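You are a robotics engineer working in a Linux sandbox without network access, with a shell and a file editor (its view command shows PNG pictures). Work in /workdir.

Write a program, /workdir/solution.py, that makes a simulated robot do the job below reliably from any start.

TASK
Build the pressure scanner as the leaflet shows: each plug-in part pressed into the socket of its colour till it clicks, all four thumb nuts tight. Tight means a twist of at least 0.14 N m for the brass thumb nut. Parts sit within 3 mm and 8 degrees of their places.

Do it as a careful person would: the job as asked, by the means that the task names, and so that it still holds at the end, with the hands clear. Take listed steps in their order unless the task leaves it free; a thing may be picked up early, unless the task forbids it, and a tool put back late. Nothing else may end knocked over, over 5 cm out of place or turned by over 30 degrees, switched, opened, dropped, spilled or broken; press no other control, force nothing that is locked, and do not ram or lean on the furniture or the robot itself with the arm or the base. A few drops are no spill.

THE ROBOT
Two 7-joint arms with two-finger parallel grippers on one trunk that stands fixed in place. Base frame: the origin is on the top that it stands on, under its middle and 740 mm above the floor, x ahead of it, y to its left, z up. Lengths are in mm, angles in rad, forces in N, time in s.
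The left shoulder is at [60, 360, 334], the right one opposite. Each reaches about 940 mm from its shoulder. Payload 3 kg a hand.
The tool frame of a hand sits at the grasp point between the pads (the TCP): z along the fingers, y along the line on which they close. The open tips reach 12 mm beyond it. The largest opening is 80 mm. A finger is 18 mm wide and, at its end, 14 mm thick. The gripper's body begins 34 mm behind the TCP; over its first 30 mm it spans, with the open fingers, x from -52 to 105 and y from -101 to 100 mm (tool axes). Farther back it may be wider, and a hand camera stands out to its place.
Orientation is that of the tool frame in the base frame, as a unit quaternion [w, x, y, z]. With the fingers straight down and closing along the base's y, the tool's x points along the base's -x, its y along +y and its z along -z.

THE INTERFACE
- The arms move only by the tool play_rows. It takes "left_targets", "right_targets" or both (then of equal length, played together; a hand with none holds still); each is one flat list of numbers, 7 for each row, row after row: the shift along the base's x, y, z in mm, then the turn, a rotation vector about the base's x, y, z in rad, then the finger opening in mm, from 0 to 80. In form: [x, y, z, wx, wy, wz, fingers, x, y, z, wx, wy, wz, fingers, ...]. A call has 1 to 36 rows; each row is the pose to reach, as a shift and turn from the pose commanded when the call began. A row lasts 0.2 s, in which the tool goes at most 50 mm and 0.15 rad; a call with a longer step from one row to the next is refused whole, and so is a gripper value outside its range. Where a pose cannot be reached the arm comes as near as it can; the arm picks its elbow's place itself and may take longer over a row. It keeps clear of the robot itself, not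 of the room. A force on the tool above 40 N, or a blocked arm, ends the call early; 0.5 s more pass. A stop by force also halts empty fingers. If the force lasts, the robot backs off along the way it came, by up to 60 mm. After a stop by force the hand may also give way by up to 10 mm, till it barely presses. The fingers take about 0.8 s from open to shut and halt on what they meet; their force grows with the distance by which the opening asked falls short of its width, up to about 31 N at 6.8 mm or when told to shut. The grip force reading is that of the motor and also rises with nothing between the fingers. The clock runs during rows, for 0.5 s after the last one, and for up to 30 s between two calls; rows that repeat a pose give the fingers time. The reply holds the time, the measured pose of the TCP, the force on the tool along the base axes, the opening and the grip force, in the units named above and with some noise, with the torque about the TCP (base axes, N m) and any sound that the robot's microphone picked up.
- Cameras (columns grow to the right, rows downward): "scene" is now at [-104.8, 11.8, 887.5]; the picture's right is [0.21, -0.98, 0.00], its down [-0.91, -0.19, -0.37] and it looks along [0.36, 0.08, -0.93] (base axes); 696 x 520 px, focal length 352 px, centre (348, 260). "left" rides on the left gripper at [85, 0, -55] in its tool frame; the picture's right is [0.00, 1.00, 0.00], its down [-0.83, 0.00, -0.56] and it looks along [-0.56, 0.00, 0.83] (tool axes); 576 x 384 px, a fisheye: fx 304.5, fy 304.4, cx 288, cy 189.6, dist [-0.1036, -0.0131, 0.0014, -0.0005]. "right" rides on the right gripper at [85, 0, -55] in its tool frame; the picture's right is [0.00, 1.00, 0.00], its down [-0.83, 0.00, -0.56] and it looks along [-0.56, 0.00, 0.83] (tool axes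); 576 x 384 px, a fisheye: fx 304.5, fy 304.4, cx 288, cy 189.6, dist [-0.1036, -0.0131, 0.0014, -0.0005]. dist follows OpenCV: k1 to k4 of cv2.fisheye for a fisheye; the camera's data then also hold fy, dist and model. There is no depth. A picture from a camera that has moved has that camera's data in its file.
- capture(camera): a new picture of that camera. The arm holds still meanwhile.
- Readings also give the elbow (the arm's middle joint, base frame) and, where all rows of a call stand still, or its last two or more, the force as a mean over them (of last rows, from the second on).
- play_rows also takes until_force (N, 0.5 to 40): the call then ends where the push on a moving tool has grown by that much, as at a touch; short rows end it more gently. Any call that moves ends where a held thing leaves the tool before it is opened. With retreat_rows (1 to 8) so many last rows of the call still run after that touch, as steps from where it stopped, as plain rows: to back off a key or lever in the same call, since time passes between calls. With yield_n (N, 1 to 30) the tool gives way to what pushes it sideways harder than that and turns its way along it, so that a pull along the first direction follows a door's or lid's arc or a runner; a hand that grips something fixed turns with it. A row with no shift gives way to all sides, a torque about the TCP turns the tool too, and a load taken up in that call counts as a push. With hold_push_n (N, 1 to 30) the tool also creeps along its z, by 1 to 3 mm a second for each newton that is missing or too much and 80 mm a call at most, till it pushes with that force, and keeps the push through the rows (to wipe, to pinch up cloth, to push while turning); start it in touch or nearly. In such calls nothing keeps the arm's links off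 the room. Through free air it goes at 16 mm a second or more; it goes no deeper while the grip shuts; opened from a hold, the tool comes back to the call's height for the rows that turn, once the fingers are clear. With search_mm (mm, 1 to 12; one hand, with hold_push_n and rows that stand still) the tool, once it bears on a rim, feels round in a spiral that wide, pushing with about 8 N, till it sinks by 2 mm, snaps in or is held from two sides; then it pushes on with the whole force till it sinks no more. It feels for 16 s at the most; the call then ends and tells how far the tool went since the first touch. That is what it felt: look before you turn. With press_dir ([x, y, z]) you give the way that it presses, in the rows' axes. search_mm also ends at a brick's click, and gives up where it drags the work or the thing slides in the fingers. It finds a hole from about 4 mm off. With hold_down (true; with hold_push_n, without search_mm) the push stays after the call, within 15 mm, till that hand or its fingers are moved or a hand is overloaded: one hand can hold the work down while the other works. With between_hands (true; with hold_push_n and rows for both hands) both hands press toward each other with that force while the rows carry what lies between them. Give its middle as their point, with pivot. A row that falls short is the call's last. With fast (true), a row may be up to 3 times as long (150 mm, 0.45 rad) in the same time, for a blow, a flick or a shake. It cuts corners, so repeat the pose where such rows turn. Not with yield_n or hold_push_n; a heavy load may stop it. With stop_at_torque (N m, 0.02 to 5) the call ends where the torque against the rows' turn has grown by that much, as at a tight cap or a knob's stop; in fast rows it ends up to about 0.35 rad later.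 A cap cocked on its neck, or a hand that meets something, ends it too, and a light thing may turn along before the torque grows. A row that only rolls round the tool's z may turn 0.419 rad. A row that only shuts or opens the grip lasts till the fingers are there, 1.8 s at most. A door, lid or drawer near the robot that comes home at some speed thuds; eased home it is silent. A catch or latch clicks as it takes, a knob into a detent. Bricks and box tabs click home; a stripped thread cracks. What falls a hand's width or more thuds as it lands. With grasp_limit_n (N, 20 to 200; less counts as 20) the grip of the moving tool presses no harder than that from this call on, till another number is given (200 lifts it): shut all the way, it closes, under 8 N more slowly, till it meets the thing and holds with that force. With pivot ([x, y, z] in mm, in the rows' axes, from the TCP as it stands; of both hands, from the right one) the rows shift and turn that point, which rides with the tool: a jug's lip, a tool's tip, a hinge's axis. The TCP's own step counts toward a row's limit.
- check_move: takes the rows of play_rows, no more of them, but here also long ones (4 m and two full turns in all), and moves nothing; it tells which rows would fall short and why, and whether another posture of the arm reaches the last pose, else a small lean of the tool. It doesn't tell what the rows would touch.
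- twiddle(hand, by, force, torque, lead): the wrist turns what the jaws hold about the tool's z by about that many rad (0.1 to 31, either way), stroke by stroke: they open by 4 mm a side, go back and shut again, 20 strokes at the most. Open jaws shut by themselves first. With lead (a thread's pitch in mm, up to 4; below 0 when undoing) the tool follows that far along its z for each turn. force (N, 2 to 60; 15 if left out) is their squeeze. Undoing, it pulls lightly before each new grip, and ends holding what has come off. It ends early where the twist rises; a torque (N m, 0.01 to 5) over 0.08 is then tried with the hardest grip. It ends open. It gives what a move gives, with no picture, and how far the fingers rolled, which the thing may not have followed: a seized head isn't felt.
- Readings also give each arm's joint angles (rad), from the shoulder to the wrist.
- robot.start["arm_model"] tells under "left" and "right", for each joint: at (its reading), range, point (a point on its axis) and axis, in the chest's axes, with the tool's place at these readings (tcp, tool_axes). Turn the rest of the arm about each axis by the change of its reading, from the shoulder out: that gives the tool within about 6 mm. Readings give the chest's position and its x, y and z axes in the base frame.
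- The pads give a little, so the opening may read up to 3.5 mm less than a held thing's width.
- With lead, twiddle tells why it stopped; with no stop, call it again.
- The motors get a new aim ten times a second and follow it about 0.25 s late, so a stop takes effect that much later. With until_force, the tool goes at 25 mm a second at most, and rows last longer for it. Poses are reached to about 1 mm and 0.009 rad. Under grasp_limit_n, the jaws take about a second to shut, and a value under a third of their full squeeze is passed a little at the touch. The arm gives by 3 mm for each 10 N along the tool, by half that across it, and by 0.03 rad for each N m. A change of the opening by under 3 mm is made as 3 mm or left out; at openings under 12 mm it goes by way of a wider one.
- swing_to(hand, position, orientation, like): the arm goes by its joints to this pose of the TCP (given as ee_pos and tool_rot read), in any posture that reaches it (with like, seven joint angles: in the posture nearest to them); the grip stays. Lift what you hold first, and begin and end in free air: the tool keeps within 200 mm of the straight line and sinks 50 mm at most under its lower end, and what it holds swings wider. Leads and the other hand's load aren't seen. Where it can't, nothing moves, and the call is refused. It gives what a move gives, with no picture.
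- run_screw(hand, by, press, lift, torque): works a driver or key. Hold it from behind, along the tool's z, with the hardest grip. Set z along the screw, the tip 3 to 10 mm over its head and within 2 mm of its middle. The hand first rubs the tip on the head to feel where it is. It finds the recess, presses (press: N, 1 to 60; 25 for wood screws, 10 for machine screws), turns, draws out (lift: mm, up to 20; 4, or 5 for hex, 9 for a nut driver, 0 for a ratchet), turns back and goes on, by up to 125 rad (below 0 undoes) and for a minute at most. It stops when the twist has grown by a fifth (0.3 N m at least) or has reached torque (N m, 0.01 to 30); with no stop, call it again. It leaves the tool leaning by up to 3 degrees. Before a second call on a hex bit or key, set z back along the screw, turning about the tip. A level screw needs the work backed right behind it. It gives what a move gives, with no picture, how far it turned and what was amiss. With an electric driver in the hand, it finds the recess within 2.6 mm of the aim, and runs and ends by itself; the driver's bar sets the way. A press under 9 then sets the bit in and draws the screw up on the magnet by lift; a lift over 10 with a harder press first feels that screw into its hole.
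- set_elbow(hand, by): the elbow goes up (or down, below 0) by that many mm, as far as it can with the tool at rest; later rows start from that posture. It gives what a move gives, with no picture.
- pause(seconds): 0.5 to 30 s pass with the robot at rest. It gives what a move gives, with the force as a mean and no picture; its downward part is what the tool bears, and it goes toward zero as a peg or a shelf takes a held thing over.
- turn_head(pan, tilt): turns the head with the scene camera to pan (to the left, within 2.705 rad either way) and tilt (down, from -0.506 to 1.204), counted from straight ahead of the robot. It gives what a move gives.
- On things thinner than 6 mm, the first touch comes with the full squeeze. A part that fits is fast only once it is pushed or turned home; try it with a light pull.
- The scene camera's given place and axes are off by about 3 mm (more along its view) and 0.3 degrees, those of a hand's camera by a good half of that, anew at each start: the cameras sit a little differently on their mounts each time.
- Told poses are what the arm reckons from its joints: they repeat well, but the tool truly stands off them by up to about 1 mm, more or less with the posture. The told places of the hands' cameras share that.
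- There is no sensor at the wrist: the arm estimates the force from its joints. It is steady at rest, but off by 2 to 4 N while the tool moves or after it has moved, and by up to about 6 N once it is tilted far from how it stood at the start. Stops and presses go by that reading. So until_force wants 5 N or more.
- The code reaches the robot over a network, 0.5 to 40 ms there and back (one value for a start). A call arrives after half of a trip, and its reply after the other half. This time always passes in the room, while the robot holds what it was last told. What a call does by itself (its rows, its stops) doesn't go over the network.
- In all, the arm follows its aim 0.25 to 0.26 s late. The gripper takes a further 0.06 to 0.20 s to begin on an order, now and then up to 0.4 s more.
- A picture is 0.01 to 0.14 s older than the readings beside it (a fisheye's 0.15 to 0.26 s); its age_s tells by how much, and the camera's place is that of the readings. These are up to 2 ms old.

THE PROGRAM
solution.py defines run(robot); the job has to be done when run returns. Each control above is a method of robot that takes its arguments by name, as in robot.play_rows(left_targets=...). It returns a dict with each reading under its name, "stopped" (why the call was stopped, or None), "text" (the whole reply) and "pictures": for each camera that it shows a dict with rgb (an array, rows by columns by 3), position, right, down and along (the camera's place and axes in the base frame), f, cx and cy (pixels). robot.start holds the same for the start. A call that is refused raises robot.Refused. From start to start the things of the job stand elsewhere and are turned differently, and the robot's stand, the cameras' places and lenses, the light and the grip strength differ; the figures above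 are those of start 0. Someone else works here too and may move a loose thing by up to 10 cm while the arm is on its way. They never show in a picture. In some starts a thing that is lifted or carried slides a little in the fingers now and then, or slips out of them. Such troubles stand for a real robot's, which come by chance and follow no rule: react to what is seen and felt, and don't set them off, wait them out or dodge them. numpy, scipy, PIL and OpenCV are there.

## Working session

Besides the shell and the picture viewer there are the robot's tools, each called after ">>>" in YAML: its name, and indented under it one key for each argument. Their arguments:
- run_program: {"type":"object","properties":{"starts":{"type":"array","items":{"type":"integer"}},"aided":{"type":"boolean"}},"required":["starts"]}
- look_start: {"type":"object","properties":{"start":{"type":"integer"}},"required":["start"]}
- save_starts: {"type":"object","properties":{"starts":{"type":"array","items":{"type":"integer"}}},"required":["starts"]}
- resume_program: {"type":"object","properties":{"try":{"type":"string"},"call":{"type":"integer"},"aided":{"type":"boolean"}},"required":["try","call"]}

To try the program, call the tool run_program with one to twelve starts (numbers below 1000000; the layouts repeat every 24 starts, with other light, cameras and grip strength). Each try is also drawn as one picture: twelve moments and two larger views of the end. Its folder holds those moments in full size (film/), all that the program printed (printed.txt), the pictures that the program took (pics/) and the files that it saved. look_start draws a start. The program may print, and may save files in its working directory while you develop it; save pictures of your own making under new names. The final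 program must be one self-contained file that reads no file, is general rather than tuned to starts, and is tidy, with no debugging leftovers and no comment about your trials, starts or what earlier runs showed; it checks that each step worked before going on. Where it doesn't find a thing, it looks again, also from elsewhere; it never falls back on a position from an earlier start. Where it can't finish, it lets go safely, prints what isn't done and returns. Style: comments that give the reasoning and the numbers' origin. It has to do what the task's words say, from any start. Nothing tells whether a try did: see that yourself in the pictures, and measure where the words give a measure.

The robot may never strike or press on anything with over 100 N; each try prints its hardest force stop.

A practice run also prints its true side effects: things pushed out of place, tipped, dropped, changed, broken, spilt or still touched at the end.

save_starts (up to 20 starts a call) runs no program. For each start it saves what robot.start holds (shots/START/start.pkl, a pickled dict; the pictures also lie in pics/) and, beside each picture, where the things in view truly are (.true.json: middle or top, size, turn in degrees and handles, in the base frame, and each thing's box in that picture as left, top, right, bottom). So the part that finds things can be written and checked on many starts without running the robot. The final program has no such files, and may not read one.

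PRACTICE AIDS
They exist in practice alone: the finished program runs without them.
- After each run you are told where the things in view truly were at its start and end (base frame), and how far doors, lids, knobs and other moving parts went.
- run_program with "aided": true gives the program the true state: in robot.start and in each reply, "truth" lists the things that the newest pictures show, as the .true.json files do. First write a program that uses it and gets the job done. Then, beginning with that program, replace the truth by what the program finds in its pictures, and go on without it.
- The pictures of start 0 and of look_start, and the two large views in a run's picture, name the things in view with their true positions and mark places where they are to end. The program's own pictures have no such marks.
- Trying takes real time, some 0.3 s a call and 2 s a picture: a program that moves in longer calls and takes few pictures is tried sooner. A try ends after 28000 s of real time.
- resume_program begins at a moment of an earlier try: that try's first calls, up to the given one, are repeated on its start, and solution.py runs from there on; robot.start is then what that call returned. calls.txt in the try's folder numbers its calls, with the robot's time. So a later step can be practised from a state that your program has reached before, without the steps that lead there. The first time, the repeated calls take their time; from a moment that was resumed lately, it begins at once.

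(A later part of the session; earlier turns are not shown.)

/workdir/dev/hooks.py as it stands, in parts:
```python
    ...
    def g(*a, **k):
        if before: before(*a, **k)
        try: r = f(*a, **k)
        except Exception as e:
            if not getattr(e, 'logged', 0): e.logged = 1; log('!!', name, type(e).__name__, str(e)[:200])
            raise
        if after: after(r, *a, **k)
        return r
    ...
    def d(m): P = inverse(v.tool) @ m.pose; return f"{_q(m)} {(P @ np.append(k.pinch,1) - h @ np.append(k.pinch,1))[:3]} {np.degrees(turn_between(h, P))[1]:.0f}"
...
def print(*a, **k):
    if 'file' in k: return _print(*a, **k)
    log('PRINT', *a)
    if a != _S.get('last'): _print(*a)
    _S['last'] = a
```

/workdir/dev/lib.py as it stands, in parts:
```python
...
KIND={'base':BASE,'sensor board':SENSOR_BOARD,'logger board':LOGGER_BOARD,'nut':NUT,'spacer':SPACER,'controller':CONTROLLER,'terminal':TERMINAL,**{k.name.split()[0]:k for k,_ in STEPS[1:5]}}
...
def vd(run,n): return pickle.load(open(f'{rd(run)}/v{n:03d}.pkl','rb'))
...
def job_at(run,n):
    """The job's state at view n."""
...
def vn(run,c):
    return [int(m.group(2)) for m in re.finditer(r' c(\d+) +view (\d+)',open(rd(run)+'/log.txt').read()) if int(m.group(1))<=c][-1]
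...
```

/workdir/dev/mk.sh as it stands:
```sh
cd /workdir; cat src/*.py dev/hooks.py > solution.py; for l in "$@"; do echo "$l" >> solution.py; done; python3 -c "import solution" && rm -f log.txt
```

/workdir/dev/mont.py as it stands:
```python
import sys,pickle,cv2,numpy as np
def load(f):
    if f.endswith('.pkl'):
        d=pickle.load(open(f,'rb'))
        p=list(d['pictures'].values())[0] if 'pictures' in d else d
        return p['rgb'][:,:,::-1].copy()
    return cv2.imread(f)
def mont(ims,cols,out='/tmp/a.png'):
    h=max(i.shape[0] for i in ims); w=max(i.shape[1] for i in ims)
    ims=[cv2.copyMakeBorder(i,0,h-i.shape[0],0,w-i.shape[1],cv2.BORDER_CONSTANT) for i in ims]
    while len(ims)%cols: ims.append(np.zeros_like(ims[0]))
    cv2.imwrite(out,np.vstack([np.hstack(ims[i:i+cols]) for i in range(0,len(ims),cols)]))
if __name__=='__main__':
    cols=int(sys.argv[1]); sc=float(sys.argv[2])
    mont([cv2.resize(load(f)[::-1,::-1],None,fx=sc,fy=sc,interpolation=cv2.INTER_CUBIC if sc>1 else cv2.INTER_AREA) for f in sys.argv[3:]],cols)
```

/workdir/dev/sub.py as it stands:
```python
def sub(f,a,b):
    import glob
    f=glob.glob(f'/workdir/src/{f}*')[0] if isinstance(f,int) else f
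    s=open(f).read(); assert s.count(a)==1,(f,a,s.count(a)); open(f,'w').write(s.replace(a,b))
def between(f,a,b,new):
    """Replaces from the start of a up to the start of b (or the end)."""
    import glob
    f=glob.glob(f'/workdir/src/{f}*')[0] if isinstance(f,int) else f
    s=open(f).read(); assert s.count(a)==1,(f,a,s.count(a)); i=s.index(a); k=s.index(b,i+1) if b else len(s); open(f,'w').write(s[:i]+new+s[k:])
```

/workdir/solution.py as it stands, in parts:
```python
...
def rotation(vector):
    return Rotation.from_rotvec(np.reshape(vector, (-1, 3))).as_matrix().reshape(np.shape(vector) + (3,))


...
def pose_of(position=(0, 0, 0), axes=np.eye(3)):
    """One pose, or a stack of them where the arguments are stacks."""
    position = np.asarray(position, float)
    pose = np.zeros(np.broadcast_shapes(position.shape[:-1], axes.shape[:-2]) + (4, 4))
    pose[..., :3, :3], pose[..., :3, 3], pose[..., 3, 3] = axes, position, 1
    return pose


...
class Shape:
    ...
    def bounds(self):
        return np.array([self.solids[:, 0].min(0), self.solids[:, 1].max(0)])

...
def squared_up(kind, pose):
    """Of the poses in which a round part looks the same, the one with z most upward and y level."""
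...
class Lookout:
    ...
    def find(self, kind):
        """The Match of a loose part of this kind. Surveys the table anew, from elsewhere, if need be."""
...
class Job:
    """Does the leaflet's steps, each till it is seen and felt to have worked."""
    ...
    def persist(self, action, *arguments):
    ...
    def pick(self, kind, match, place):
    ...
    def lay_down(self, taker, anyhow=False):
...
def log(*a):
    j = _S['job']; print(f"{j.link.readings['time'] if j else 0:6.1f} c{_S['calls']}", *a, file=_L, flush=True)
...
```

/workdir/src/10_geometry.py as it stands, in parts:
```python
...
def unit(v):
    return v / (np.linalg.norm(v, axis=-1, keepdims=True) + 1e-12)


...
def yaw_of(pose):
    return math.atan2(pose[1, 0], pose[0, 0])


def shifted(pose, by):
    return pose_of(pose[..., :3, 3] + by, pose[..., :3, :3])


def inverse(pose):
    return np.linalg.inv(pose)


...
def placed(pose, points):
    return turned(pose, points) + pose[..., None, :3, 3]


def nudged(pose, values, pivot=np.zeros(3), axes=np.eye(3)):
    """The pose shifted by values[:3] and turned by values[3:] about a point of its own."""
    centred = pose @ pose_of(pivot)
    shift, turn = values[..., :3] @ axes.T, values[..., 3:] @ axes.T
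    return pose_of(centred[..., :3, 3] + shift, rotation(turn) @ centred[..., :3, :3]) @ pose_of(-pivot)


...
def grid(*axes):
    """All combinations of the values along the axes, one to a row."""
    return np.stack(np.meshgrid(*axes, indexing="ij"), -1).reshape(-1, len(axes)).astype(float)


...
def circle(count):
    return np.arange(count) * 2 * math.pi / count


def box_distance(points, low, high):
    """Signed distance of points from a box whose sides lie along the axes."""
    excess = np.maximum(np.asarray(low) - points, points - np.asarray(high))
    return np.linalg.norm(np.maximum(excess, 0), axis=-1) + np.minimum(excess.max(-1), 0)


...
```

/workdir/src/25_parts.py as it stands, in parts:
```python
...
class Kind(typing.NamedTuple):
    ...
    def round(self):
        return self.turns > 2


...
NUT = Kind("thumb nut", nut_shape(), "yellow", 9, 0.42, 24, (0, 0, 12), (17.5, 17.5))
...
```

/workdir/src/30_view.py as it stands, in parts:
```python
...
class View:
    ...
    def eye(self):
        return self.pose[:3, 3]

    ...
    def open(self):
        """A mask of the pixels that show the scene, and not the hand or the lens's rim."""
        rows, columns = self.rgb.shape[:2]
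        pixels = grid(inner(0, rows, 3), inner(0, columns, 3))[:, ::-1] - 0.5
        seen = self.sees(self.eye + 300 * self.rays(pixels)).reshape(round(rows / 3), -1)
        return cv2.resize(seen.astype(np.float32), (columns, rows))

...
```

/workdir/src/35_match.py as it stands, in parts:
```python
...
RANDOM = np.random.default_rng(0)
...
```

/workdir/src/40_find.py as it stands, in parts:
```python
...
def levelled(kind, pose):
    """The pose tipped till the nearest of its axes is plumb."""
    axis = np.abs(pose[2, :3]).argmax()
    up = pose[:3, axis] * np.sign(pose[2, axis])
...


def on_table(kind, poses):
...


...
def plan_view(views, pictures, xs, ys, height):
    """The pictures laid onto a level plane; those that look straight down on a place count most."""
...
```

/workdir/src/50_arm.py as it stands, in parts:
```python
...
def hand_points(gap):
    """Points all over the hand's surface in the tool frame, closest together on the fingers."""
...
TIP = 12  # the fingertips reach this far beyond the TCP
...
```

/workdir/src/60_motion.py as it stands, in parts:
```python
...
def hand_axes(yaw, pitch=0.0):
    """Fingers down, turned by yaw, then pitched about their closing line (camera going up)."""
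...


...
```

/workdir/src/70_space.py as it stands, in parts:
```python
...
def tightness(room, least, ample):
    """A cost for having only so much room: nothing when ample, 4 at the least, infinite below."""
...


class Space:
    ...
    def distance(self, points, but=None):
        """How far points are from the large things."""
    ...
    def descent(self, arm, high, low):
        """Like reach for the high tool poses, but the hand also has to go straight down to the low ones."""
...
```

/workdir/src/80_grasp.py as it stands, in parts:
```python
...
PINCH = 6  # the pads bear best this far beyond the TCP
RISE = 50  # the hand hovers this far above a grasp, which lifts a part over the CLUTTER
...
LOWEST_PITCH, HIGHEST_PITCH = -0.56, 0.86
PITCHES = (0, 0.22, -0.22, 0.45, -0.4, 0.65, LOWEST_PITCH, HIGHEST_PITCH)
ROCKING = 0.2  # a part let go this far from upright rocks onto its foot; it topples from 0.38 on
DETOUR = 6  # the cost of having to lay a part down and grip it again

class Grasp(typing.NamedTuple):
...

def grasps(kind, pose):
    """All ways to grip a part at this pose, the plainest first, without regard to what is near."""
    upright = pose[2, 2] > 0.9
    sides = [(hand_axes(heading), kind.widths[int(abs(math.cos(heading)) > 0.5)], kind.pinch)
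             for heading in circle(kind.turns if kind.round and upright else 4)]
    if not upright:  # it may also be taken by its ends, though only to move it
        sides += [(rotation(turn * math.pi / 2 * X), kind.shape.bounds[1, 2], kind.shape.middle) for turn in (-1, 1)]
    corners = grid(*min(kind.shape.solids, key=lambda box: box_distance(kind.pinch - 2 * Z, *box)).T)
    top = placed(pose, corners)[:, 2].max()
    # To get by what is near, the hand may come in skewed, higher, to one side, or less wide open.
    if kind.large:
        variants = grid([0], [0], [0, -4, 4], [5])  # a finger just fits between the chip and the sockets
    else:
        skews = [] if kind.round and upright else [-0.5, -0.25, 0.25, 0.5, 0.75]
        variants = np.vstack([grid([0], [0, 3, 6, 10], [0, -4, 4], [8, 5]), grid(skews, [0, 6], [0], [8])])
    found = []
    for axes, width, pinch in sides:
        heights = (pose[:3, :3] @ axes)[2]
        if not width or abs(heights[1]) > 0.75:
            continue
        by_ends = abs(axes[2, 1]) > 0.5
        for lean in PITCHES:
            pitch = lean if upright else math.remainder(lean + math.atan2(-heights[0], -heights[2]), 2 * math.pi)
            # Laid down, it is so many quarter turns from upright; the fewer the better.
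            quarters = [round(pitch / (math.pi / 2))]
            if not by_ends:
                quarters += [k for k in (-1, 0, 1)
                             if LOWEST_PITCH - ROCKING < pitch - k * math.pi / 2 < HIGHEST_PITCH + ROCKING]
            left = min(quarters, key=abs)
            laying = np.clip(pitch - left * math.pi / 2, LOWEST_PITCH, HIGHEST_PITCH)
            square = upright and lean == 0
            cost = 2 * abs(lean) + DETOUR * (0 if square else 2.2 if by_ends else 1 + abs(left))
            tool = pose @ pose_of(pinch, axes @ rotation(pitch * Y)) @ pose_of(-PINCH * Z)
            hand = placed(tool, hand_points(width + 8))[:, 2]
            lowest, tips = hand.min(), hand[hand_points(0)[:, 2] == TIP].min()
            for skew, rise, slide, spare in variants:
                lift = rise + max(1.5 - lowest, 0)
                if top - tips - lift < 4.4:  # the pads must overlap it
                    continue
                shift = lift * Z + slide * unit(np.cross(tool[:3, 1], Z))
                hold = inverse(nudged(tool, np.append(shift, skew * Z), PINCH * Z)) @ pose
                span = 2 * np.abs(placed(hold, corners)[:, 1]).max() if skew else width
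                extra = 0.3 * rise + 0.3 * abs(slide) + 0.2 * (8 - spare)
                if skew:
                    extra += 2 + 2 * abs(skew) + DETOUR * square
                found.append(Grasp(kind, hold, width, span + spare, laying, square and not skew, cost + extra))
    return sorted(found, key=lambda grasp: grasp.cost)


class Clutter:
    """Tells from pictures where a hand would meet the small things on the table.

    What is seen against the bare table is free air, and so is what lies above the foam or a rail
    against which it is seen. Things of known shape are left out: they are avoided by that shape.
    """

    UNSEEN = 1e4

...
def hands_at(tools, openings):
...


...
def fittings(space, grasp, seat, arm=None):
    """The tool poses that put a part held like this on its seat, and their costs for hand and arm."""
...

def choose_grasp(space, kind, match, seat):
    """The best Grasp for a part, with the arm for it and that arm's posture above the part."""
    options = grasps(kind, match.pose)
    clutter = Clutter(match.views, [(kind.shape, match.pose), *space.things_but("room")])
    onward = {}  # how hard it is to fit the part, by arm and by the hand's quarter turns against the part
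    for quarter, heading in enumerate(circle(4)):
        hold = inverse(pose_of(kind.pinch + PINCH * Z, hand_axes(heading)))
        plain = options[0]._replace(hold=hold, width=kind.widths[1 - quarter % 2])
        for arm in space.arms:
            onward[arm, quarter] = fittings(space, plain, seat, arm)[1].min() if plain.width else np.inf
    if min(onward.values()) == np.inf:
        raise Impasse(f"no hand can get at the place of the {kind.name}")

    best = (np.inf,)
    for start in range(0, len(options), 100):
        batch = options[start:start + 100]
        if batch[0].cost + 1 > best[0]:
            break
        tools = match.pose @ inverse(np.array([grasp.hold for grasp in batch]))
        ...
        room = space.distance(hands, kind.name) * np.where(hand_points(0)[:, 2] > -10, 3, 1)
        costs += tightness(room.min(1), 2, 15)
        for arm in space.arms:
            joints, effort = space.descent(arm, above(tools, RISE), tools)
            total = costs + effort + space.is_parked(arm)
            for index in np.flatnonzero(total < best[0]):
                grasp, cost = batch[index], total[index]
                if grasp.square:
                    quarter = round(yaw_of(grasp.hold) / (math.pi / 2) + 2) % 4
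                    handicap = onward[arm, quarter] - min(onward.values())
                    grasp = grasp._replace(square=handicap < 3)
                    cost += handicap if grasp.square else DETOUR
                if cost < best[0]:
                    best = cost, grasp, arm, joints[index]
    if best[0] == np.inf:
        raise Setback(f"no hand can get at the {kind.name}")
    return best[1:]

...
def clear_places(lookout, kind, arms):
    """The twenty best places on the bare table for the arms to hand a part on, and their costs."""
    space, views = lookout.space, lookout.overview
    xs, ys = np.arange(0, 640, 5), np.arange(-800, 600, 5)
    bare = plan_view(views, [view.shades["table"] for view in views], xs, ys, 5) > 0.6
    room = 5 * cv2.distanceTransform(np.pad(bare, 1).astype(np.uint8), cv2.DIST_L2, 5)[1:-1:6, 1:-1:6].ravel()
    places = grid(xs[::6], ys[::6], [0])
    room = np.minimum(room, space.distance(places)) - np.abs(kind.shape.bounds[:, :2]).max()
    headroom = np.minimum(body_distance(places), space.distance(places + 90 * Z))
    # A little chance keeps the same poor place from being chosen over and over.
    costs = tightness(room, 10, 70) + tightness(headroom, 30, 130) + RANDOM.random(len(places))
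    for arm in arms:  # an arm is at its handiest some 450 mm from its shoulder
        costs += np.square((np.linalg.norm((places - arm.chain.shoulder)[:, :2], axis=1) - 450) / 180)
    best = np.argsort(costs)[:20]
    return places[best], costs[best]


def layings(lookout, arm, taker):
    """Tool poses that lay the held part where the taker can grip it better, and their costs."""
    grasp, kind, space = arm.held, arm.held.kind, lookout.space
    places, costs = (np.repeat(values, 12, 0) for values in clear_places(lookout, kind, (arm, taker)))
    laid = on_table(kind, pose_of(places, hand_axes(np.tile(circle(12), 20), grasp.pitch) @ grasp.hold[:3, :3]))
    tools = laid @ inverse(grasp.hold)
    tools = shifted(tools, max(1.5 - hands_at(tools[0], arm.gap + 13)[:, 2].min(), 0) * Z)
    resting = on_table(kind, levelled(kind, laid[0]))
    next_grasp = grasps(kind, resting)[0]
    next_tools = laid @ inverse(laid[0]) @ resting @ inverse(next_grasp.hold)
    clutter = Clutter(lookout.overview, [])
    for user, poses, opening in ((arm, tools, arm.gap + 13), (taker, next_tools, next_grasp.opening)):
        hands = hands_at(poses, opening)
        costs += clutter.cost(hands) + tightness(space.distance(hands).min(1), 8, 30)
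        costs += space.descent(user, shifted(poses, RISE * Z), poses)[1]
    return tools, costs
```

>>> resume_program:
  try: "035_start3"
  call: 621
  aided: true

```text
start 3: the program ran to its end; ended at 1130 s after 26 calls; force stops 0; side effects: none; picture: runs/036_start3/film.png
truly, at the start (base frame, mm): scanner base middle [300.0, -75.0, 28.0], turned -159.0 degrees; sensor board middle [139.0, 128.0, 15.0], turned -116.0 degrees; logger board middle [423.0, 216.0, 14.0], turned 9.0 degrees; steel spacer middle [464.0, -347.0, 10.0], turned -60.0 degrees; steel spacer middle [106.0, -165.0, 10.0], turned -78.0 degrees; steel spacer middle [197.0, -186.0, 10.0], turned -14.0 degrees; steel spacer middle [388.0, -326.0, 10.0], turned 32.0 degrees; red pressure sensor middle [473.0, -436.0, 12.0], turned -42.0 degrees; yellow pressure sensor middle [161.0, -220.0, 12.0], turned 176.0 degrees; blue pressure sensor middle [415.0, -381.0, 12.0], turned 20.0 degrees; white pressure sensor middle [71.0, -123.0, 12.0], turned -147.0 degrees; controller module middle [122.0, -89.0, 8.0], turned 51.0 degrees; terminal block middle [157.0, -40.0, 10.0], turned -103.0 degrees; brass thumb nut middle [212.0, 244.0, 6.0], turned -84.0 degrees; brass thumb nut middle [420.0, 38.0, 6.0], turned 64.0 degrees; brass thumb nut middle [318.0, -454.0, 6.0], turned -121.0 degrees
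truly, at the end (base frame, mm): scanner base middle [296.0, -79.0, 28.0], turned -159.0 degrees; sensor board middle [297.0, -78.0, 29.0], turned -159.0 degrees; logger board middle [413.0, 208.0, 14.0], turned 0.0 degrees; steel spacer middle [368.0, -94.0, 33.0], turned 24.0 degrees; steel spacer middle [236.0, -93.0, 33.0], turned -48.0 degrees; steel spacer middle [252.0, -138.0, 33.0], turned -18.0 degrees; steel spacer middle [351.0, -49.0, 33.0], turned -44.0 degrees; red pressure sensor middle [330.0, -31.0, 37.0], turned 20.0 degrees; yellow pressure sensor middle [300.0, -43.0, 37.0], turned -159.0 degrees; blue pressure sensor middle [270.0, -54.0, 37.0], turned 21.0 degrees; white pressure sensor middle [240.0, -66.0, 37.0], turned -160.0 degrees; controller module middle [122.0, -89.0, 8.0], turned 51.0 degrees; terminal block middle [157.0, -40.0, 10.0], turned -103.0 degrees; brass thumb nut middle [252.0, -138.0, 51.0], turned 174.0 degrees; brass thumb nut middle [347.0, -95.0, 29.0], turned 162.0 degrees; brass thumb nut middle [401.0, -482.0, 6.0], turned -96.0 degrees
Stopped, as no hand can get at the place of the thumb nut. Not done: thumb nut.
```

```bash
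cd /workdir; cat > dev/flip.py <<'E'

def _inverted(kind):
    s = copy.copy(kind.shape); h = s.bounds[1, 2]; F = np.array([1, -1, -1])
    s.edges, s.faces = s.edges.copy(), s.faces.copy()
    for i in (0, 3, 6, 9): s.edges[:, i:i+3] *= F
    for i in (0, 3): s.faces[:, i:i+3] *= F
    s.edges[:, 2] += h; s.faces[:, 2] += h; s.solids = np.sort(s.solids * F + h * Z, 1)
    return kind._replace(shape=s, pinch=(0, 0, h - min(kind.pinch[2], h - 4)))
def _build(self):
    self.persist(self.lookout.first_survey)
    for kind in FLIPS:
        inv = _inverted(kind); O = pose_of(kind.shape.bounds[1, 2] * Z, rotation(math.pi * X)); self.lookout.hint = None
        for k in (inv, kind):
            self.to_do[0] = k, (0, 0, 60); self.space.mishaps = []; log('PHASE', k.name, k is kind)
            def once():
                if not self.arm.held:
                    m = self.lookout.find(kind)
                    if k is inv: m.pose = squared_up(k, m.pose @ O)
                    if m.pose[2, 2] > 0.7: return True
                    self.pick(k, m, (0, 0, 60))
                self.lay_down(self.arm)
            for _ in range(5):
                if self.persist(once): break
Job.build = _build
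E
sh dev/mk.sh; cat dev/flip.py >> solution.py; echo "FLIPS=[NUT,CONTROLLER,STEPS[1][0],TERMINAL]" >> solution.py
```

```text
(no output)
```

>>> run_program:
  starts: [10,15]
  aided: true

```text
start 10: the program ran to its end; ended at 470 s after 250 calls; force stops 0; side effects: none; picture: runs/037_start10/film.png
truly, at the start (base frame, mm): scanner base middle [314.0, -175.0, 28.0], turned 59.0 degrees; sensor board middle [197.0, 11.0, 19.0], turned -24.0 degrees; logger board middle [495.0, 80.0, 6.0], turned 36.0 degrees; steel spacer middle [439.0, -266.0, 10.0], turned 129.0 degrees; steel spacer middle [375.0, 9.0, 10.0], turned -138.0 degrees; steel spacer middle [139.0, -153.0, 10.0], turned -167.0 degrees; steel spacer middle [403.0, -381.0, 10.0], turned 168.0 degrees; red pressure sensor middle [399.0, -531.0, 12.0], turned 84.0 degrees; yellow pressure sensor middle [311.0, -401.0, 12.0], turned 77.0 degrees; blue pressure sensor middle [294.0, -543.0, 12.0], turned 55.0 degrees; white pressure sensor middle [342.0, -532.0, 12.0], turned 78.0 degrees; controller module middle [28.0, -230.0, 8.0], turned -153.0 degrees; terminal block middle [210.0, -557.0, 10.0], turned -52.0 degrees; brass thumb nut middle [288.0, 172.0, 6.0], turned -10.0 degrees; brass thumb nut middle [290.0, -54.0, 6.0], turned -23.0 degrees; brass thumb nut middle [179.0, -217.0, 6.0], turned 148.0 degrees
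truly, at the end (base frame, mm): scanner base middle [314.0, -175.0, 28.0], turned 59.0 degrees; sensor board middle [197.0, 11.0, 19.0], turned -24.0 degrees; logger board middle [495.0, 80.0, 6.0], turned 36.0 degrees; steel spacer middle [439.0, -266.0, 10.0], turned 129.0 degrees; steel spacer middle [375.0, 9.0, 10.0], turned -138.0 degrees; steel spacer middle [139.0, -153.0, 10.0], turned -167.0 degrees; steel spacer middle [403.0, -381.0, 10.0], turned 168.0 degrees; red pressure sensor middle [399.0, -531.0, 12.0], turned 84.0 degrees; yellow pressure sensor middle [311.0, -401.0, 12.0], turned 77.0 degrees; blue pressure sensor middle [294.0, -543.0, 12.0], turned 55.0 degrees; white pressure sensor middle [342.0, -532.0, 12.0], turned 78.0 degrees; controller module middle [387.0, -681.0, 20.0], turned 0.0 degrees; terminal block middle [210.0, -557.0, 10.0], turned -52.0 degrees; brass thumb nut middle [288.0, 172.0, 6.0], turned -10.0 degrees; brass thumb nut middle [290.0, -54.0, 6.0], turned -23.0 degrees; brass thumb nut middle [420.0, -651.0, 6.0], turned -37.0 degrees
Trying again: there is no room for the hand.
Trying again: the arm was stopped on its way.
Trying again: something lies where the controller was to be laid.
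Stopped, as there were too many setbacks. Not done: controller, white sensor, blue sensor, yellow sensor, red sensor, spacer, spacer, spacer, spacer, logger board, thumb nut, thumb nut, thumb nut, thumb nut, terminal block, controller.

start 15: the program ran to its end; ended at 99 s after 39 calls; force stops 0; side effects: sc nut1 is still touched; picture: runs/037_start15/film.png
truly, at the start (base frame, mm): scanner base middle [250.0, -30.0, 28.0], turned -90.0 degrees; sensor board middle [94.0, 174.0, 14.0], turned -96.0 degrees; logger board middle [241.0, 300.0, 6.0], turned 173.0 degrees; steel spacer middle [392.0, 11.0, 10.0], turned -22.0 degrees; steel spacer middle [376.0, -179.0, 10.0], turned 49.0 degrees; steel spacer middle [109.0, -81.0, 10.0], turned -37.0 degrees; steel spacer middle [131.0, 45.0, 10.0], turned 143.0 degrees; red pressure sensor middle [-30.0, -204.0, 12.0], turned 76.0 degrees; yellow pressure sensor middle [135.0, -123.0, 12.0], turned 34.0 degrees; blue pressure sensor middle [356.0, -66.0, 12.0], turned 64.0 degrees; white pressure sensor middle [412.0, -357.0, 12.0], turned 78.0 degrees; controller module middle [163.0, -68.0, 8.0], turned 110.0 degrees; terminal block middle [177.0, -153.0, 10.0], turned 139.0 degrees; brass thumb nut middle [44.0, 214.0, 6.0], turned 138.0 degrees; brass thumb nut middle [395.0, -128.0, 6.0], turned 160.0 degrees; brass thumb nut middle [288.0, 98.0, 6.0], turned 143.0 degrees
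truly, at the end (base frame, mm): scanner base middle [250.0, -30.0, 28.0], turned -90.0 degrees; sensor board middle [94.0, 174.0, 14.0], turned -96.0 degrees; steel spacer middle [392.0, 11.0, 10.0], turned -22.0 degrees; steel spacer middle [376.0, -179.0, 10.0], turned 49.0 degrees; steel spacer middle [109.0, -81.0, 10.0], turned -37.0 degrees; steel spacer middle [131.0, 45.0, 10.0], turned 143.0 degrees; red pressure sensor middle [-30.0, -204.0, 12.0], turned 76.0 degrees; yellow pressure sensor middle [135.0, -123.0, 12.0], turned 34.0 degrees; blue pressure sensor middle [356.0, -66.0, 12.0], turned 64.0 degrees; white pressure sensor middle [412.0, -357.0, 12.0], turned 78.0 degrees; controller module middle [163.0, -68.0, 8.0], turned 110.0 degrees; terminal block middle [177.0, -153.0, 10.0], turned 139.0 degrees; brass thumb nut middle [44.0, 214.0, 6.0], turned 138.0 degrees; brass thumb nut middle [314.0, 624.0, 451.0], turned 178.0 degrees; brass thumb nut middle [288.0, 98.0, 6.0], turned 143.0 degrees; brass thumb nut middle [20.0, 129.0, 6.0], turned -3.0 degrees
Trying again: there is no room for the hand.
Stopped, as there were too many setbacks. Not done: thumb nut, white sensor, blue sensor, yellow sensor, red sensor, spacer, spacer, spacer, spacer, logger board, thumb nut, thumb nut, thumb nut, thumb nut, terminal block, controller.
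Trying again: there is no room for the hand.
```

```bash
cd /workdir; dev/lg 037 -g 'PHASE|  fit [^bsl]|GRASP|!!' | cut -c1-150
```

```text
10:c20 PHASE thumb nut False
10:c24 fit thumb nut [8, 9] q0.24 e0.28 c0.87 [317.8 -404.1 13.6] yaw -42 tilt 90.0 ERR [134.4 -183.1 7.6] tilt 0
10:c24 fit thumb nut [8, 9] q0.27 e0.33 c0.80 [309.4 -396. 14.1] yaw 146 tilt 90.0 ERR [135.4 -182.4 8.1] tilt 0
10:c30 fit thumb nut [10, 11] q0.85 e0.88 c0.96 [179.7 -214.2 -0. ] yaw 0 tilt 0.0 ERR [0.7 2.8 -0. ] tilt 0
10:c30 fit thumb nut [10, 11] q0.63 e0.74 c0.85 [179.6 -216.5 12. ] yaw -0 tilt 180.0 ERR [0.6 0.5 0. ] tilt 0
10:c30 GRASP right cost 13.7 square False lay -0.56 open 25.5 [179.7 -209.6 16.2] yaw -90 tilt 130.7 room [23.2]
10:c53 fit thumb nut [15, 16] q0.56 e0.62 c0.91 [389.7 -610.6 8.8] yaw -90 tilt 90.0 ERR [0.7 0.4 0.8] tilt 90
10:c53 fit thumb nut [15, 16] q0.35 e0.53 c0.66 [389.8 -626.2 8.8] yaw -89 tilt 90.0 ERR [0.7 -3.2 0.8] tilt 90
10:c53 GRASP right cost 7.1 square False lay 0.86 open 25.5 [389.7 -615.4 16.4] yaw 90 tilt 147.9 room [63.9]
10:c75 fit thumb nut [20, 21] q0.75 e0.77 c0.97 [392.5 -622. 12. ] yaw 0 tilt 180.0 ERR [1.5 0. -0. ] tilt 180
10:c75 fit thumb nut [20, 21] q0.54 e0.65 c0.83 [390.7 -622.8 -0. ] yaw -0 tilt 0.0 ERR [-0.3 -0.8 -0. ] tilt 180
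10:c75 PHASE thumb nut True
10:c79 fit thumb nut [22, 23] q0.51 e0.62 c0.83 [390.4 -622.3 -0. ] yaw 0 tilt 0.0 ERR [-0.6 -0.3 -0. ] tilt 180
10:c79 fit thumb nut [22, 23] q0.74 e0.76 c0.97 [392.5 -622.2 12. ] yaw -0 tilt 180.0 ERR [1.5 -0.2 0. ] tilt 180
10:c79 GRASP right cost 13.1 square False lay 0.86 open 25.5 [392.5 -625.4 16.4] yaw -90 tilt 147.9 room [84.]
10:c100 fit thumb nut [27, 28] q0.65 e0.66 c0.97 [421.4 -713.6 8.8] yaw 2 tilt 90.0 ERR [1.4 0.2 0.8] tilt 90
10:c100 fit thumb nut [27, 28] q0.32 e0.54 c0.59 [405.7 -714.1 8.8] yaw 2 tilt 90.0 ERR [-2.3 0.1 0.8] tilt 90
10:c100 GRASP right cost 7.1 square False lay 0.86 open 25.5 [406.2 -714.1 16.4] yaw -178 tilt 147.9 room [57.4]
10:c122 fit thumb nut [32, 33] q0.84 e0.84 c0.99 [420.4 -651.3 -0. ] yaw -0 tilt 0.0 ERR [0.4 -0.3 -0. ] tilt 0
10:c122 fit thumb nut [32, 33] q0.59 e0.66 c0.90 [421.2 -653.3 12. ] yaw 0 tilt 180.0 ERR [1.2 -2.3 0. ] tilt 0
10:c122 PHASE controller False
10:c128 fit controller [34, 35] q0.29 e0.39 c0.76 [481.3 70.7 17.6] yaw -144 tilt 174.4 ERR [453.8 300. 1.7] tilt 0
10:c135 fit controller [36, 37] q0.00 e0.17 c-0.52 [345.3 -332. 19.9] yaw 81 tilt 90.0 ERR [317.3 -94. 11.9] tilt 0
10:c135 fit controller [36, 37] q0.00 e0.09 c-0.55 [354. -381.3 24.4] yaw -88 tilt 96.2 ERR [319. -147.4 15.5] tilt 0
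10:c141 fit controller [38, 39] q0.00 e0.15 c-0.31 [348.9 -456.3 19.9] yaw 9 tilt 90.0 ERR [312.9 -226.2 11.9] tilt 0
10:c141 fit controller [38, 39] q0.00 e0.22 c-0.77 [336.3 -519.5 15.8] yaw -69 tilt 55.5 ERR [311. -295.5 12.4] tilt 0
10:c149 fit controller [42, 43] q0.00 e0.02 c0.19 [484.3 -850.4 62.8] yaw -44 tilt 52.1 ERR [452.3 -625.3 59.7] tilt 0
10:c149 fit controller [42, 43] q0.00 e0.01 c-0.11 [475.3 -821.5 62.2] yaw -115 tilt 50.1 ERR [441.8 -588.9 59.3] tilt 0
10:c154 fit controller [44, 45] q0.28 e0.53 c0.52 [28.2 -230.5 0. ] yaw -153 tilt 0.0 ERR [0.2 -0.5 0. ] tilt 0
10:c154 GRASP left cost 16.1 square False lay 0.86 open 44.45746279684886 [30. -227.9 17.1] yaw 56 tilt 147.9 room [5.1]
10:c156 !! call Refused it found no way there; nothing moved
10:c157 !! call Refused it found no way there; nothing moved
10:c158 !! call Refused it found no way there; nothing moved
10:c159 !! call Refused it found no way there; nothing moved
10:c160 !! call Refused it found no way there; nothing moved
10:c161 !! call Refused it found no way there; nothing moved
10:c162 !! pick Setback the arm was stopped on its way
10:c167 fit controller [46, 47] q0.37 e0.66 c0.55 [29.2 -227.1 -0. ] yaw -153 tilt 0.0 ERR [1.2 2.9 -0. ] tilt 0
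10:c167 GRASP right cost 17.2 square False lay -0.56 open 49.618848700993745 [30.7 -222.8 16.2] yaw -110 tilt 130.7 room [11.4]
10:c173 !! call Refused it found no way there; nothing moved
10:c174 !! call Refused it found no way there; nothing moved
10:c181 !! call Refused it found no way there; nothing moved
10:c187 !! lay_down Setback something lies where the controller was to be laid
10:c192 !! lay_down Setback something lies where the controller was to be laid
10:c197 !! lay_down Setback something lies where the controller was to be laid
10:c202 !! lay_down Setback something lies where the controller was to be laid
10:c207 !! lay_down Setback something lies where the controller was to be laid
10:c212 !! lay_down Setback something lies where the controller was to be laid
10:c217 !! lay_down Setback something lies where the controller was to be laid
10:c222 !! lay_down Setback something lies where the controller was to be laid
10:c227 !! lay_down Setback something lies where the controller was to be laid
10:c232 !! lay_down Setback something lies where the controller was to be laid
15:c20 PHASE thumb nut False
15:c24 fit thumb nut [8, 9] q0.24 e0.28 c0.85 [129.6 -123.1 13.4] yaw -162 tilt 90.0 ERR [-259.7 6.8 7.4] tilt 0
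15:c24 fit thumb nut [8, 9] q0.26 e0.32 c0.81 [141.1 -118.8 13.8] yaw -154 tilt 90.0 ERR [-259.3 6.6 7.8] tilt 0
15:c28 fit thumb nut [10, 11] q0.86 e0.87 c0.99 [394.7 -126.5 -0. ] yaw 0 tilt 0.0 ERR [-0.3 1.5 -0. ] tilt 0
15:c28 fit thumb nut [10, 11] q0.60 e0.67 c0.89 [396.3 -128.1 12. ] yaw 0 tilt 180.0 ERR [1.3 -0.1 0. ] tilt 0
15:c28 GRASP left cost 13.1 square False lay 0.86 open 25.5 [391.6 -126.5 16.4] yaw 180 tilt 147.9 room [26.]
15:c37 !! lay_down Setback there is no room for the hand
15:c37 !! lay_down Setback there is no room for the hand
15:c37 !! lay_down Setback there is no room for the hand
15:c37 !! lay_down Setback there is no room for the hand
15:c37 !! lay_down Setback there is no room for the hand
15:c37 !! lay_down Setback there is no room for the hand
15:c37 !! lay_down Setback there is no room for the hand
15:c37 !! lay_down Setback there is no room for the hand
15:c37 !! lay_down Setback there is no room for the hand
15:c37 !! lay_down Setback there is no room for the hand
15:c37 !! lay_down Setback there is no room for the hand
15:c37 !! lay_down Setback there is no room for the hand
15:c37 !! lay_down Setback there is no room for the hand
15:c37 !! lay_down Setback there is no room for the hand
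15:c37 !! lay_down Setback there is no room for the hand
15:c37 !! lay_down Setback there is no room for the hand
15:c37 !! lay_down Setback there is no room for the hand
15:c37 !! lay_down Setback there is no room for the hand
15:c37 !! lay_down Setback there is no room for the hand
15:c37 !! lay_down Setback there is no room for the hand
15:c37 !! lay_down Setback there is no room for the hand
15:c37 !! lay_down Setback there is no room for the hand
15:c37 !! lay_down Setback there is no room for the hand
15:c37 !! lay_down Setback there is no room for the hand
```

```bash
cd /workdir; dev/lg 037_10 167 190 -a | cut -c1-170; cat > /tmp/t.py <<'E'
exec(open('/workdir/dev/lib.py').read())
n=vn('037_15',37); j=job_at('037_15',n); arm=j.arm; d=vd('037_15',n)
arm.held=Grasp(NUT,d['hold'],17.5,25.5,.86,False,0)
pl,c=clear_places(j.lookout,NUT,(arm,arm)); print(np.column_stack([pl[:,:2],c]))
t,c=layings(j.lookout,arm,arm); print(c.reshape(20,12).min(1))
views=j.lookout.overview
xs, ys = np.arange(-100, 700, 2), np.arange(-900, 800, 2)
im=np.dstack([plan_view(views,[v.rgb[...,k] for v in views],xs,ys,5) for k in (2,1,0)]).astype(np.uint8).copy()
for x,y,_ in pl: cv2.circle(im,(int(y+900)//2,int(x+100)//2),3,(255,0,255),-1)
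cv2.imwrite('/tmp/a.png',im[::-1,::-1])
E
python3 /tmp/t.py
```

```text
c167 view 47 left [63. -191.4 163.5]
c167 fit controller [46, 47] q0.37 e0.66 c0.55 [29.2 -227.1 -0. ] yaw -153 tilt 0.0 ERR [1.2 2.9 -0. ] tilt 0
c167 GRASP right cost 17.2 square False lay -0.56 open 49.618848700993745 [30.7 -222.8 16.2] yaw -110 tilt 130.7 room [11.4]
c168 . play_ r [317.1 -625.5 466.8] F [-0.5 -1.3 -1. ] gap 49.9
c169 . swing l [151.3 -205.8 129.7] F [-0.2 0. 1.3] gap 44.0
c170 . swing l [392.2 521. 467.4] F [1.1 0.1 0.9] gap 44.0
c171 . swing l [317.4 625.4 466.8] F [0. -0.9 0.3] gap 44.0
c172 . swing r [339.1 -647.2 642.1] F [-0.9 -0.3 -1.6] gap 49.9
c173 . swing r [150.2 -222.7 126.1] F [-0.6 -0.6 0.1] gap 49.9
c173 !! call Refused it found no way there; nothing moved
c174 . swing r [90.9 -214.4 91.6] F [-0.8 -0.3 -0.5] gap 49.9
c174 !! call Refused it found no way there; nothing moved
c175 . play_ r [30.5 -223.4 65.5] F [0.2 -0.4 -1.4] gap 49.9
c176 view 48 right [26.1 -237.6 168.1]
c176 hover f0.54 e0.69 c0.56 [-0.9 -2.5 0. ] ERR [0.2 0.5 0. ] tilt 0
c177 . play_ r [29.9 -225.3 43.8] F [-0.6 -1.2 -0.6] gap 49.9
c178 . play_ r [29.3 -225.4 15.8] F [-0.8 -0.4 -1.9] gap 49.9 uf
c179 . play_ r [29.3 -225.4 15.9] F [-0.8 -0.2 -1.6] gap 18.9
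c180 view 49 right [24.6 -239.7 118.3]
c180 grip 18.9 35.9 f0.04 e0.12 c-0.31 [0. 0. 0.]
c181 . play_ r [29.8 -225.3 65.9] F [-0.4 0.4 -2.1] gap 18.9
c181 !! call Refused it found no way there; nothing moved
c182 . swing r [418.8 -362.7 173.4] F [0.1 -1. -0.2] gap 18.9
c183 . swing r [337. -647.3 643.1] F [-0.3 -0.9 -0.5] gap 18.9
c184 . swing r [450. -648.9 76.6] F [0.6 -1.3 0.7] gap 18.9
c185 view 50 right [450.2 -753.2 78.3]
c185 hold f0.01 e0.11 c-0.83 [-0. 0.2 -0. ] 0 | slid f0.04 e0.16 c-0.47 [0.2 -0.1 0.3] 25 TRUE [11.7 0.8 13.6] tilt 80
c186 . play_ r [449.7 -649.4 56.4] F [0.9 -1.1 0.7] gap 18.9
c187 . play_ r [449.7 -649.5 42.5] F [0.3 -0.3 1. ] gap 18.9 uf STOP touch
c187 !! lay_down Setback something lies where the controller was to be laid
c187 PRINT Trying again: something lies where the controller was to be laid.
c188 . play_ r [449.6 -649.1 92.9] F [1.2 -0.9 -0.9] gap 18.9 uf
c189 . swing r [389.9 -649.6 76.5] F [-0.6 -1.3 0.8] gap 18.9
c190 view 51 right [339.3 -739.6 78.6]
c190 hold f0.02 e0.21 c-0.82 [-0.2 0.4 -0. ] 0 | slid f0.03 e0.24 c-0.74 [0.1 0.1 -1. ] -7 TRUE [12.5 0.1 13.6] tilt 81
[[ 480.    310.      0.43]
 [ 510.    310.      0.64]
 [ 450.    310.      0.7 ]
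 [ 480.    280.      0.83]
 [ 480.    340.      1.18]
 [ 420.    310.      1.19]
 [ 510.    340.      1.23]
 [ 450.    280.      1.32]
 [ 450.    340.      1.41]
 [ 390.    280.      1.48]
 [ 510.    280.      1.56]
 [ 420.    250.      1.62]
 [  60.   -140.      1.63]
 [ 420.    280.      1.64]
 [ 540.    340.      1.66]
 [  90.   -170.      1.76]
 [ 360.    100.      1.85]
 [  60.   -170.      1.93]
 [ 390.    310.      1.94]
 [ 390.    250.      1.99]]
[inf inf inf inf inf inf inf inf inf inf inf inf inf inf inf inf inf inf inf inf]
```

View /tmp/a.png

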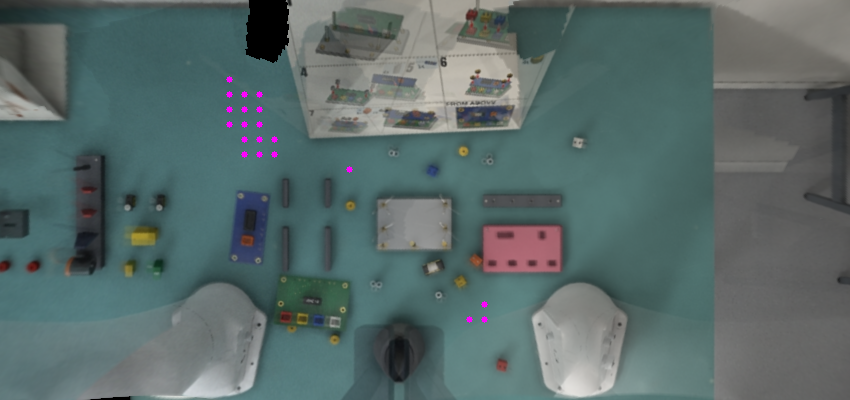

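```bash
cd /workdir; cat > /tmp/t.py <<'E'
exec(open('/workdir/dev/lib.py').read())
n=vn('037_15',37); j=job_at('037_15',n); arm=j.arm; d=vd('037_15',n)
arm.held=grasp=Grasp(NUT,d['hold'],17.5,25.5,.86,False,0); kind=NUT; space=j.space; lookout=j.lookout
print(arm.gap,d['hold'])
places, costs = (np.repeat(values, 12, 0) for values in clear_places(lookout, kind, (arm, arm)))
laid = on_table(kind, pose_of(places, hand_axes(np.tile(circle(12), 20), grasp.pitch) @ grasp.hold[:3, :3]))
tools = laid @ inverse(grasp.hold)
tools = shifted(tools, max(1.5 - hands_at(tools[0], arm.gap + 13)[:, 2].min(), 0) * Z)
resting = on_table(kind, levelled(kind, laid[0]))
G=grasps(kind, resting); next_grasp = G[0]; print([(round(g.cost,1),round(g.pitch,2)) for g in G[:10]])
next_tools = laid @ inverse(laid[0]) @ resting @ inverse(next_grasp.hold)
for poses in (tools,next_tools):
    print(poses[0]); print(space.distance(hands_at(poses,30)).min(1).reshape(20,12)[[0,3,11,16]].round()); print(space.descent(arm, shifted(poses, RISE * Z), poses)[1].reshape(20,12)[[0,3,11,16]].round(1))
E
python3 /tmp/t.py
```

```text
16.0 [[-0.85  0.    0.53 -0.3 ]
 [-0.   -1.   -0.   -0.  ]
 [ 0.53 -0.    0.85  5.15]
 [ 0.    0.    0.    1.  ]]
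[(np.float64(7.1), np.float64(0.86)), (np.float64(7.7), np.float64(-0.56)), (np.float64(7.7), np.float64(0.86)), (np.float64(8.0), np.float64(0.86)), (np.float64(8.3), np.float64(-0.56)), (np.float64(8.3), np.float64(0.86)), (np.float64(8.3), np.float64(0.86)), (np.float64(8.6), np.float64(-0.56)), (np.float64(8.6), np.float64(0.86)), (np.float64(8.9), np.float64(-0.56))]
[[ -0.65  -0.    -0.76 483.71]
 [  0.     1.    -0.   310.  ]
 [  0.76  -0.    -0.65  16.15]
 [  0.     0.     0.     1.  ]]
[[  9.  -7.  -5.  13.  -5.  -7.   9.  -0. -19.  -6.  -5. -28.]
 [-11.   1.  10.  37.  12.  10.  -6. -22. -38. -36. -12. -53.]
 [-39. -15.  27.  23.  30.  30.  28.  -1. -29. -35. -20. -16.]
 [-15. -33. -28. -20.   9.   3.   3.   4.   5. -17. -26. -31.]]
[[inf inf inf inf inf 3.8 inf 2.8 2.9 inf inf inf]
 [inf inf 7.5 inf 2.2 5.1 inf 2.6 inf inf inf inf]
 [inf 3.1 0.8 1.4 2.9 inf inf 2.6 1.3 2.9 inf inf]
 [inf inf 2.4 2.3 5.4 inf 2.7 3.4 2.5 0.6 0.8 inf]]
[[ -0.85   0.     0.53 464.88]
 [  0.     1.     0.   310.  ]
 [ -0.53   0.    -0.85  16.45]
 [  0.     0.     0.     1.  ]]
[[  9.   1. -13. -20.  -9. -12.   9.  -7. -14. -23. -14.  -7.]
 [ -6. -22. -31. -47. -39. -28. -10.  13.  10.  -3.  10.  21.]
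 [  2.  -0. -30. -28. -52. -21. -28. -15.  27.  27.  36.   2.]
 [  7.  -3.  -3. -11. -23. -44. -52. -31. -23. -15.  14.   5.]]
[[4.7 3.6 1.2 inf inf inf inf inf 1.1 2.2 1.7 3.7]
 [4.6 3.1 3.1 inf inf inf inf inf 1.1 1.5 1.5 3.9]
 [inf inf 2.  2.6 inf inf 2.3 1.1 1.2 1.7 2.9 5.1]
 [4.3 2.  3.9 1.6 1.2 2.1 inf 3.  1.6 2.  4.2 inf]]
```

```bash
cd /workdir; cat > /tmp/e.py <<'E'
exec(open('/workdir/dev/sub.py').read())
between(80,'''def grasps(kind, pose):''','''class Clutter''','''def grasps(kind, pose):
    """The ways to grip a part at this pose, the plainest first, without regard to what is near."""
    upright = pose[2, 2] > 0.9
    headings = circle(kind.turns if kind.round and upright else 4).reshape(2, -1).T.ravel()  # in opposite pairs
    sides = [(hand_axes(heading), kind.widths[int(abs(math.cos(heading)) > 0.5)], kind.pinch) for heading in headings]
    if not upright:  # it may also be taken by its ends, though only to move it
        sides += [(rotation(turn * math.pi / 2 * X), kind.shape.bounds[1, 2], kind.shape.middle) for turn in (-1, 1)]
    spare = 5 if kind.large else 8  # a finger just fits between a board's chip and its sockets
    found = []
    for axes, width, pinch in sides:
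        heights = (pose[:3, :3] @ axes)[2]
        if not width or abs(heights[1]) > 0.75:
            continue
        by_ends = abs(axes[2, 1]) > 0.5
        for lean in PITCHES:
            pitch = lean if upright else math.remainder(lean + math.atan2(-heights[0], -heights[2]), 2 * math.pi)
            # Laid down, it is so many quarter turns from upright; the fewer the better.
            quarters = [round(pitch / (math.pi / 2))]
            if not by_ends:
                quarters += [k for k in (-1, 0, 1)
                             if LOWEST_PITCH - ROCKING < pitch - k * math.pi / 2 < HIGHEST_PITCH + ROCKING]
            left = min(quarters, key=abs)
            laying = np.clip(pitch - left * math.pi / 2, LOWEST_PITCH, HIGHEST_PITCH)
            square = upright and lean == 0
            cost = 2 * abs(lean) + DETOUR * (0 if square else 2.2 if by_ends else 1 + abs(left))
            tool = off_table(pose @ pose_of(pinch, axes @ rotation(pitch * Y)) @ pose_of(-PINCH * Z), width + spare)
            found.append(Grasp(kind, inverse(tool) @ pose, width, width + spare, laying, square, cost))
    return sorted(found, key=lambda grasp: grasp.cost)


def off_table(tools, opening):
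    """Tool poses, raised where need be to keep the hand just clear of the table."""
    return shifted(tools, np.maximum(1.5 - placed(tools, hand_points(opening))[..., 2:].min(-2), 0) * Z)


def variants(grasp, pose):
    """A grasp and its kin that may get by what is near: skewed, higher, to one side or less wide open."""
    kind, tool = grasp.kind, pose @ inverse(grasp.hold)
    corners = grid(*min(kind.shape.solids, key=lambda box: box_distance(kind.pinch - 2 * Z, *box)).T)
    tips = placed(tool, grid([-9, 9], [-grasp.width / 2, grasp.width / 2], [TIP]))
    overlap = placed(pose, corners)[:, 2].max() - tips[:, 2].min()
    changes = grid([0], [0], [0, -4, 4], [0])
    if not kind.large:
        skews = [] if kind.round and pose[2, 2] > 0.9 else [-0.5, -0.25, 0.25, 0.5, 0.75]
        changes = np.vstack([grid([0], [0, 3, 6, 10], [0, -4, 4], [0, 3]), grid(skews, [0, 6], [0], [0])])
    for skew, rise, slide, less in changes[overlap - changes[:, 1] >= 4.4]:  # the pads need that much of it
        shift = rise * Z + slide * unit(np.cross(tool[:3, 1], Z))
        hold = inverse(nudged(tool, np.append(shift, skew * Z), PINCH * Z)) @ pose
        cost = grasp.cost + 0.3 * rise + 0.3 * abs(slide) + 0.2 * less
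        if skew:
            yield grasp._replace(hold=hold, opening=2 * np.abs(placed(hold, corners)[:, 1]).max() + 8, square=False,
                                 cost=cost + 2 + 2 * abs(skew) + DETOUR * grasp.square)
        else:
            yield grasp._replace(hold=hold, opening=grasp.opening - less, cost=cost)


''')
sub(80,'''    options = grasps(kind, match.pose)
''','''    options = [variant for grasp in grasps(kind, match.pose) for variant in variants(grasp, match.pose)]
    options.sort(key=lambda grasp: grasp.cost)
''')
between(80,'''    onward = {}''','''    if min(onward.values())''','''    # How hard it is to fit the part, for each arm and each side from which the hand holds it.
    square = {quarter_of(grasp): grasp for grasp in grasps(kind, np.eye(4)) if grasp.square}
    onward = {(arm, quarter): fittings(space, grasp, seat, arm)[1].min()
              for arm in space.arms for quarter, grasp in square.items()}
''')
sub(80,'''def choose_grasp(''','''def quarter_of(grasp):
    return round(yaw_of(grasp.hold) / (math.pi / 2)) % 4


def choose_grasp(''')
sub(80,'''                    quarter = round(yaw_of(grasp.hold) / (math.pi / 2) + 2) % 4
                    handicap = onward[arm, quarter] -''','''                    handicap = onward[arm, quarter_of(grasp)] -''')
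sub(80,'The twenty best','The forty best')
sub(80,'''+ RANDOM.random(len(places))''','''+ 2 * RANDOM.random(len(places))''')
sub(80,'np.argsort(costs)[:20]','np.argsort(costs)[:40]')
between(80,'''    places, costs = (np.repeat''',None,'''    clutter = Clutter(lookout.overview, [])

    def effort(user, tools, opening):
        hands = hands_at(tools, opening)
        narrow = clutter.cost(hands) + tightness(space.distance(hands).min(1), 8, 30)
        return narrow + space.descent(user, shifted(tools, RISE * Z), tools)[1]

    places, costs = clear_places(lookout, kind, (arm, taker))
    turned_round = on_table(kind, pose_of(axes=hand_axes(circle(12), grasp.pitch) @ grasp.hold[:3, :3]))
    laid = shifted(turned_round, places[:, None]).reshape(-1, 4, 4)
    tools = off_table(laid @ inverse(grasp.hold), arm.gap + RELEASE)
    costs = np.repeat(costs, 12) + effort(arm, tools, arm.gap + RELEASE)
    best = np.argsort(costs)[:120]
    resting = laid[best] @ inverse(laid[0]) @ on_table(kind, levelled(kind, laid[0]))
    onward = [later.cost + effort(taker, resting @ inverse(later.hold), later.opening)
              for later in grasps(kind, resting[0])[:2]]
    return tools[best], costs[best] + np.minimum(np.min(onward, 0), 5 * DETOUR)  # a poor place beats none
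''')
sub(80,'''DETOUR = 6 ''','''RELEASE = 13  # the fingers open by this much to let a part settle on the table
DETOUR = 6 ''')
sub(90,'arm.gap + 13','arm.gap + RELEASE')
E
python3 /tmp/e.py; cat > /tmp/t.py <<'E'
exec(open('/workdir/dev/lib.py').read())
n=vn('037_15',37); j=job_at('037_15',n); arm=j.arm; d=vd('037_15',n)
arm.held=Grasp(NUT,d['hold'],17.5,25.5,.86,False,0)
for taker in j.space.arms*2:
    t0=time.time(); t,c=layings(j.lookout,arm,taker); i=np.argsort(c)[:5]; print(taker.side,c[i],t[i,:2,3].round().tolist(),time.time()-t0)
for k in KIND.values():
    if k.pinch: print(k.name,[(quarter_of(g),g.width,len(list(variants(g,np.eye(4))))) for g in grasps(k,np.eye(4))[:5]])
E
python3 /tmp/t.py
```

```text
right [16.11 17.54 21.64 26.68 30.02] [[393.0, 282.0], [358.0, -287.0], [356.0, -290.0], [356.0, -260.0], [243.0, 192.0]] 1.8250107765197754
left [32.51 33.9  34.32 34.53 34.56] [[422.0, 253.0], [452.0, 253.0], [450.0, 254.0], [418.0, 337.0], [392.0, 253.0]] 1.6778712272644043
right [16.8  18.03 18.22 26.66 34.33] [[393.0, 282.0], [327.0, 188.0], [386.0, -290.0], [356.0, -260.0], [392.0, 253.0]] 1.7808423042297363
left [33.45 33.86 34.21 34.73 35.03] [[422.0, 253.0], [392.0, 253.0], [480.0, 254.0], [452.0, 253.0], [418.0, 337.0]] 1.6372525691986084
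sensor board [(2, 14, 3), (0, 14, 3), (3, 36, 3), (1, 36, 3), (2, 14, 3)]
logger board [(2, 20, 3), (0, 20, 3), (2, 20, 3), (2, 20, 3), (0, 20, 3)]
thumb nut [(2, 17.5, 6), (0, 17.5, 6), (2, 17.5, 6), (0, 17.5, 6), (2, 17.5, 6)]
spacer [(2, 12, 18), (0, 12, 18), (2, 12, 18), (0, 12, 18), (2, 12, 18)]
controller [(2, 20, 11), (0, 20, 11), (3, 40, 11), (1, 40, 11), (2, 20, 17)]
terminal block [(2, 20, 28), (0, 20, 28), (3, 16, 28), (1, 16, 28), (2, 20, 28)]
white sensor [(2, 18, 28), (0, 18, 28), (3, 18, 28), (1, 18, 28), (2, 18, 28)]
blue sensor [(2, 18, 28), (0, 18, 28), (3, 18, 28), (1, 18, 28), (2, 18, 28)]
yellow sensor [(2, 18, 28), (0, 18, 28), (3, 18, 28), (1, 18, 28), (2, 18, 28)]
red sensor [(2, 18, 28), (0, 18, 28), (3, 18, 28), (1, 18, 28), (2, 18, 28)]
```

```bash
cd /workdir; cat > /tmp/e.py <<'E'
exec(open('/workdir/dev/sub.py').read())
sub(80,'''    onward = [later.cost + effort(taker, resting @ inverse(later.hold), later.opening)
              for later in grasps(kind, resting[0])[:2]]''','''    onward = [later.cost + effort(user, resting @ inverse(later.hold), later.opening) + DETOUR * (user is not taker)
              for later in grasps(kind, resting[0])[:2] for user in space.arms]''')
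E
python3 /tmp/e.py; sh dev/mk.sh
```

```text
(no output)
```

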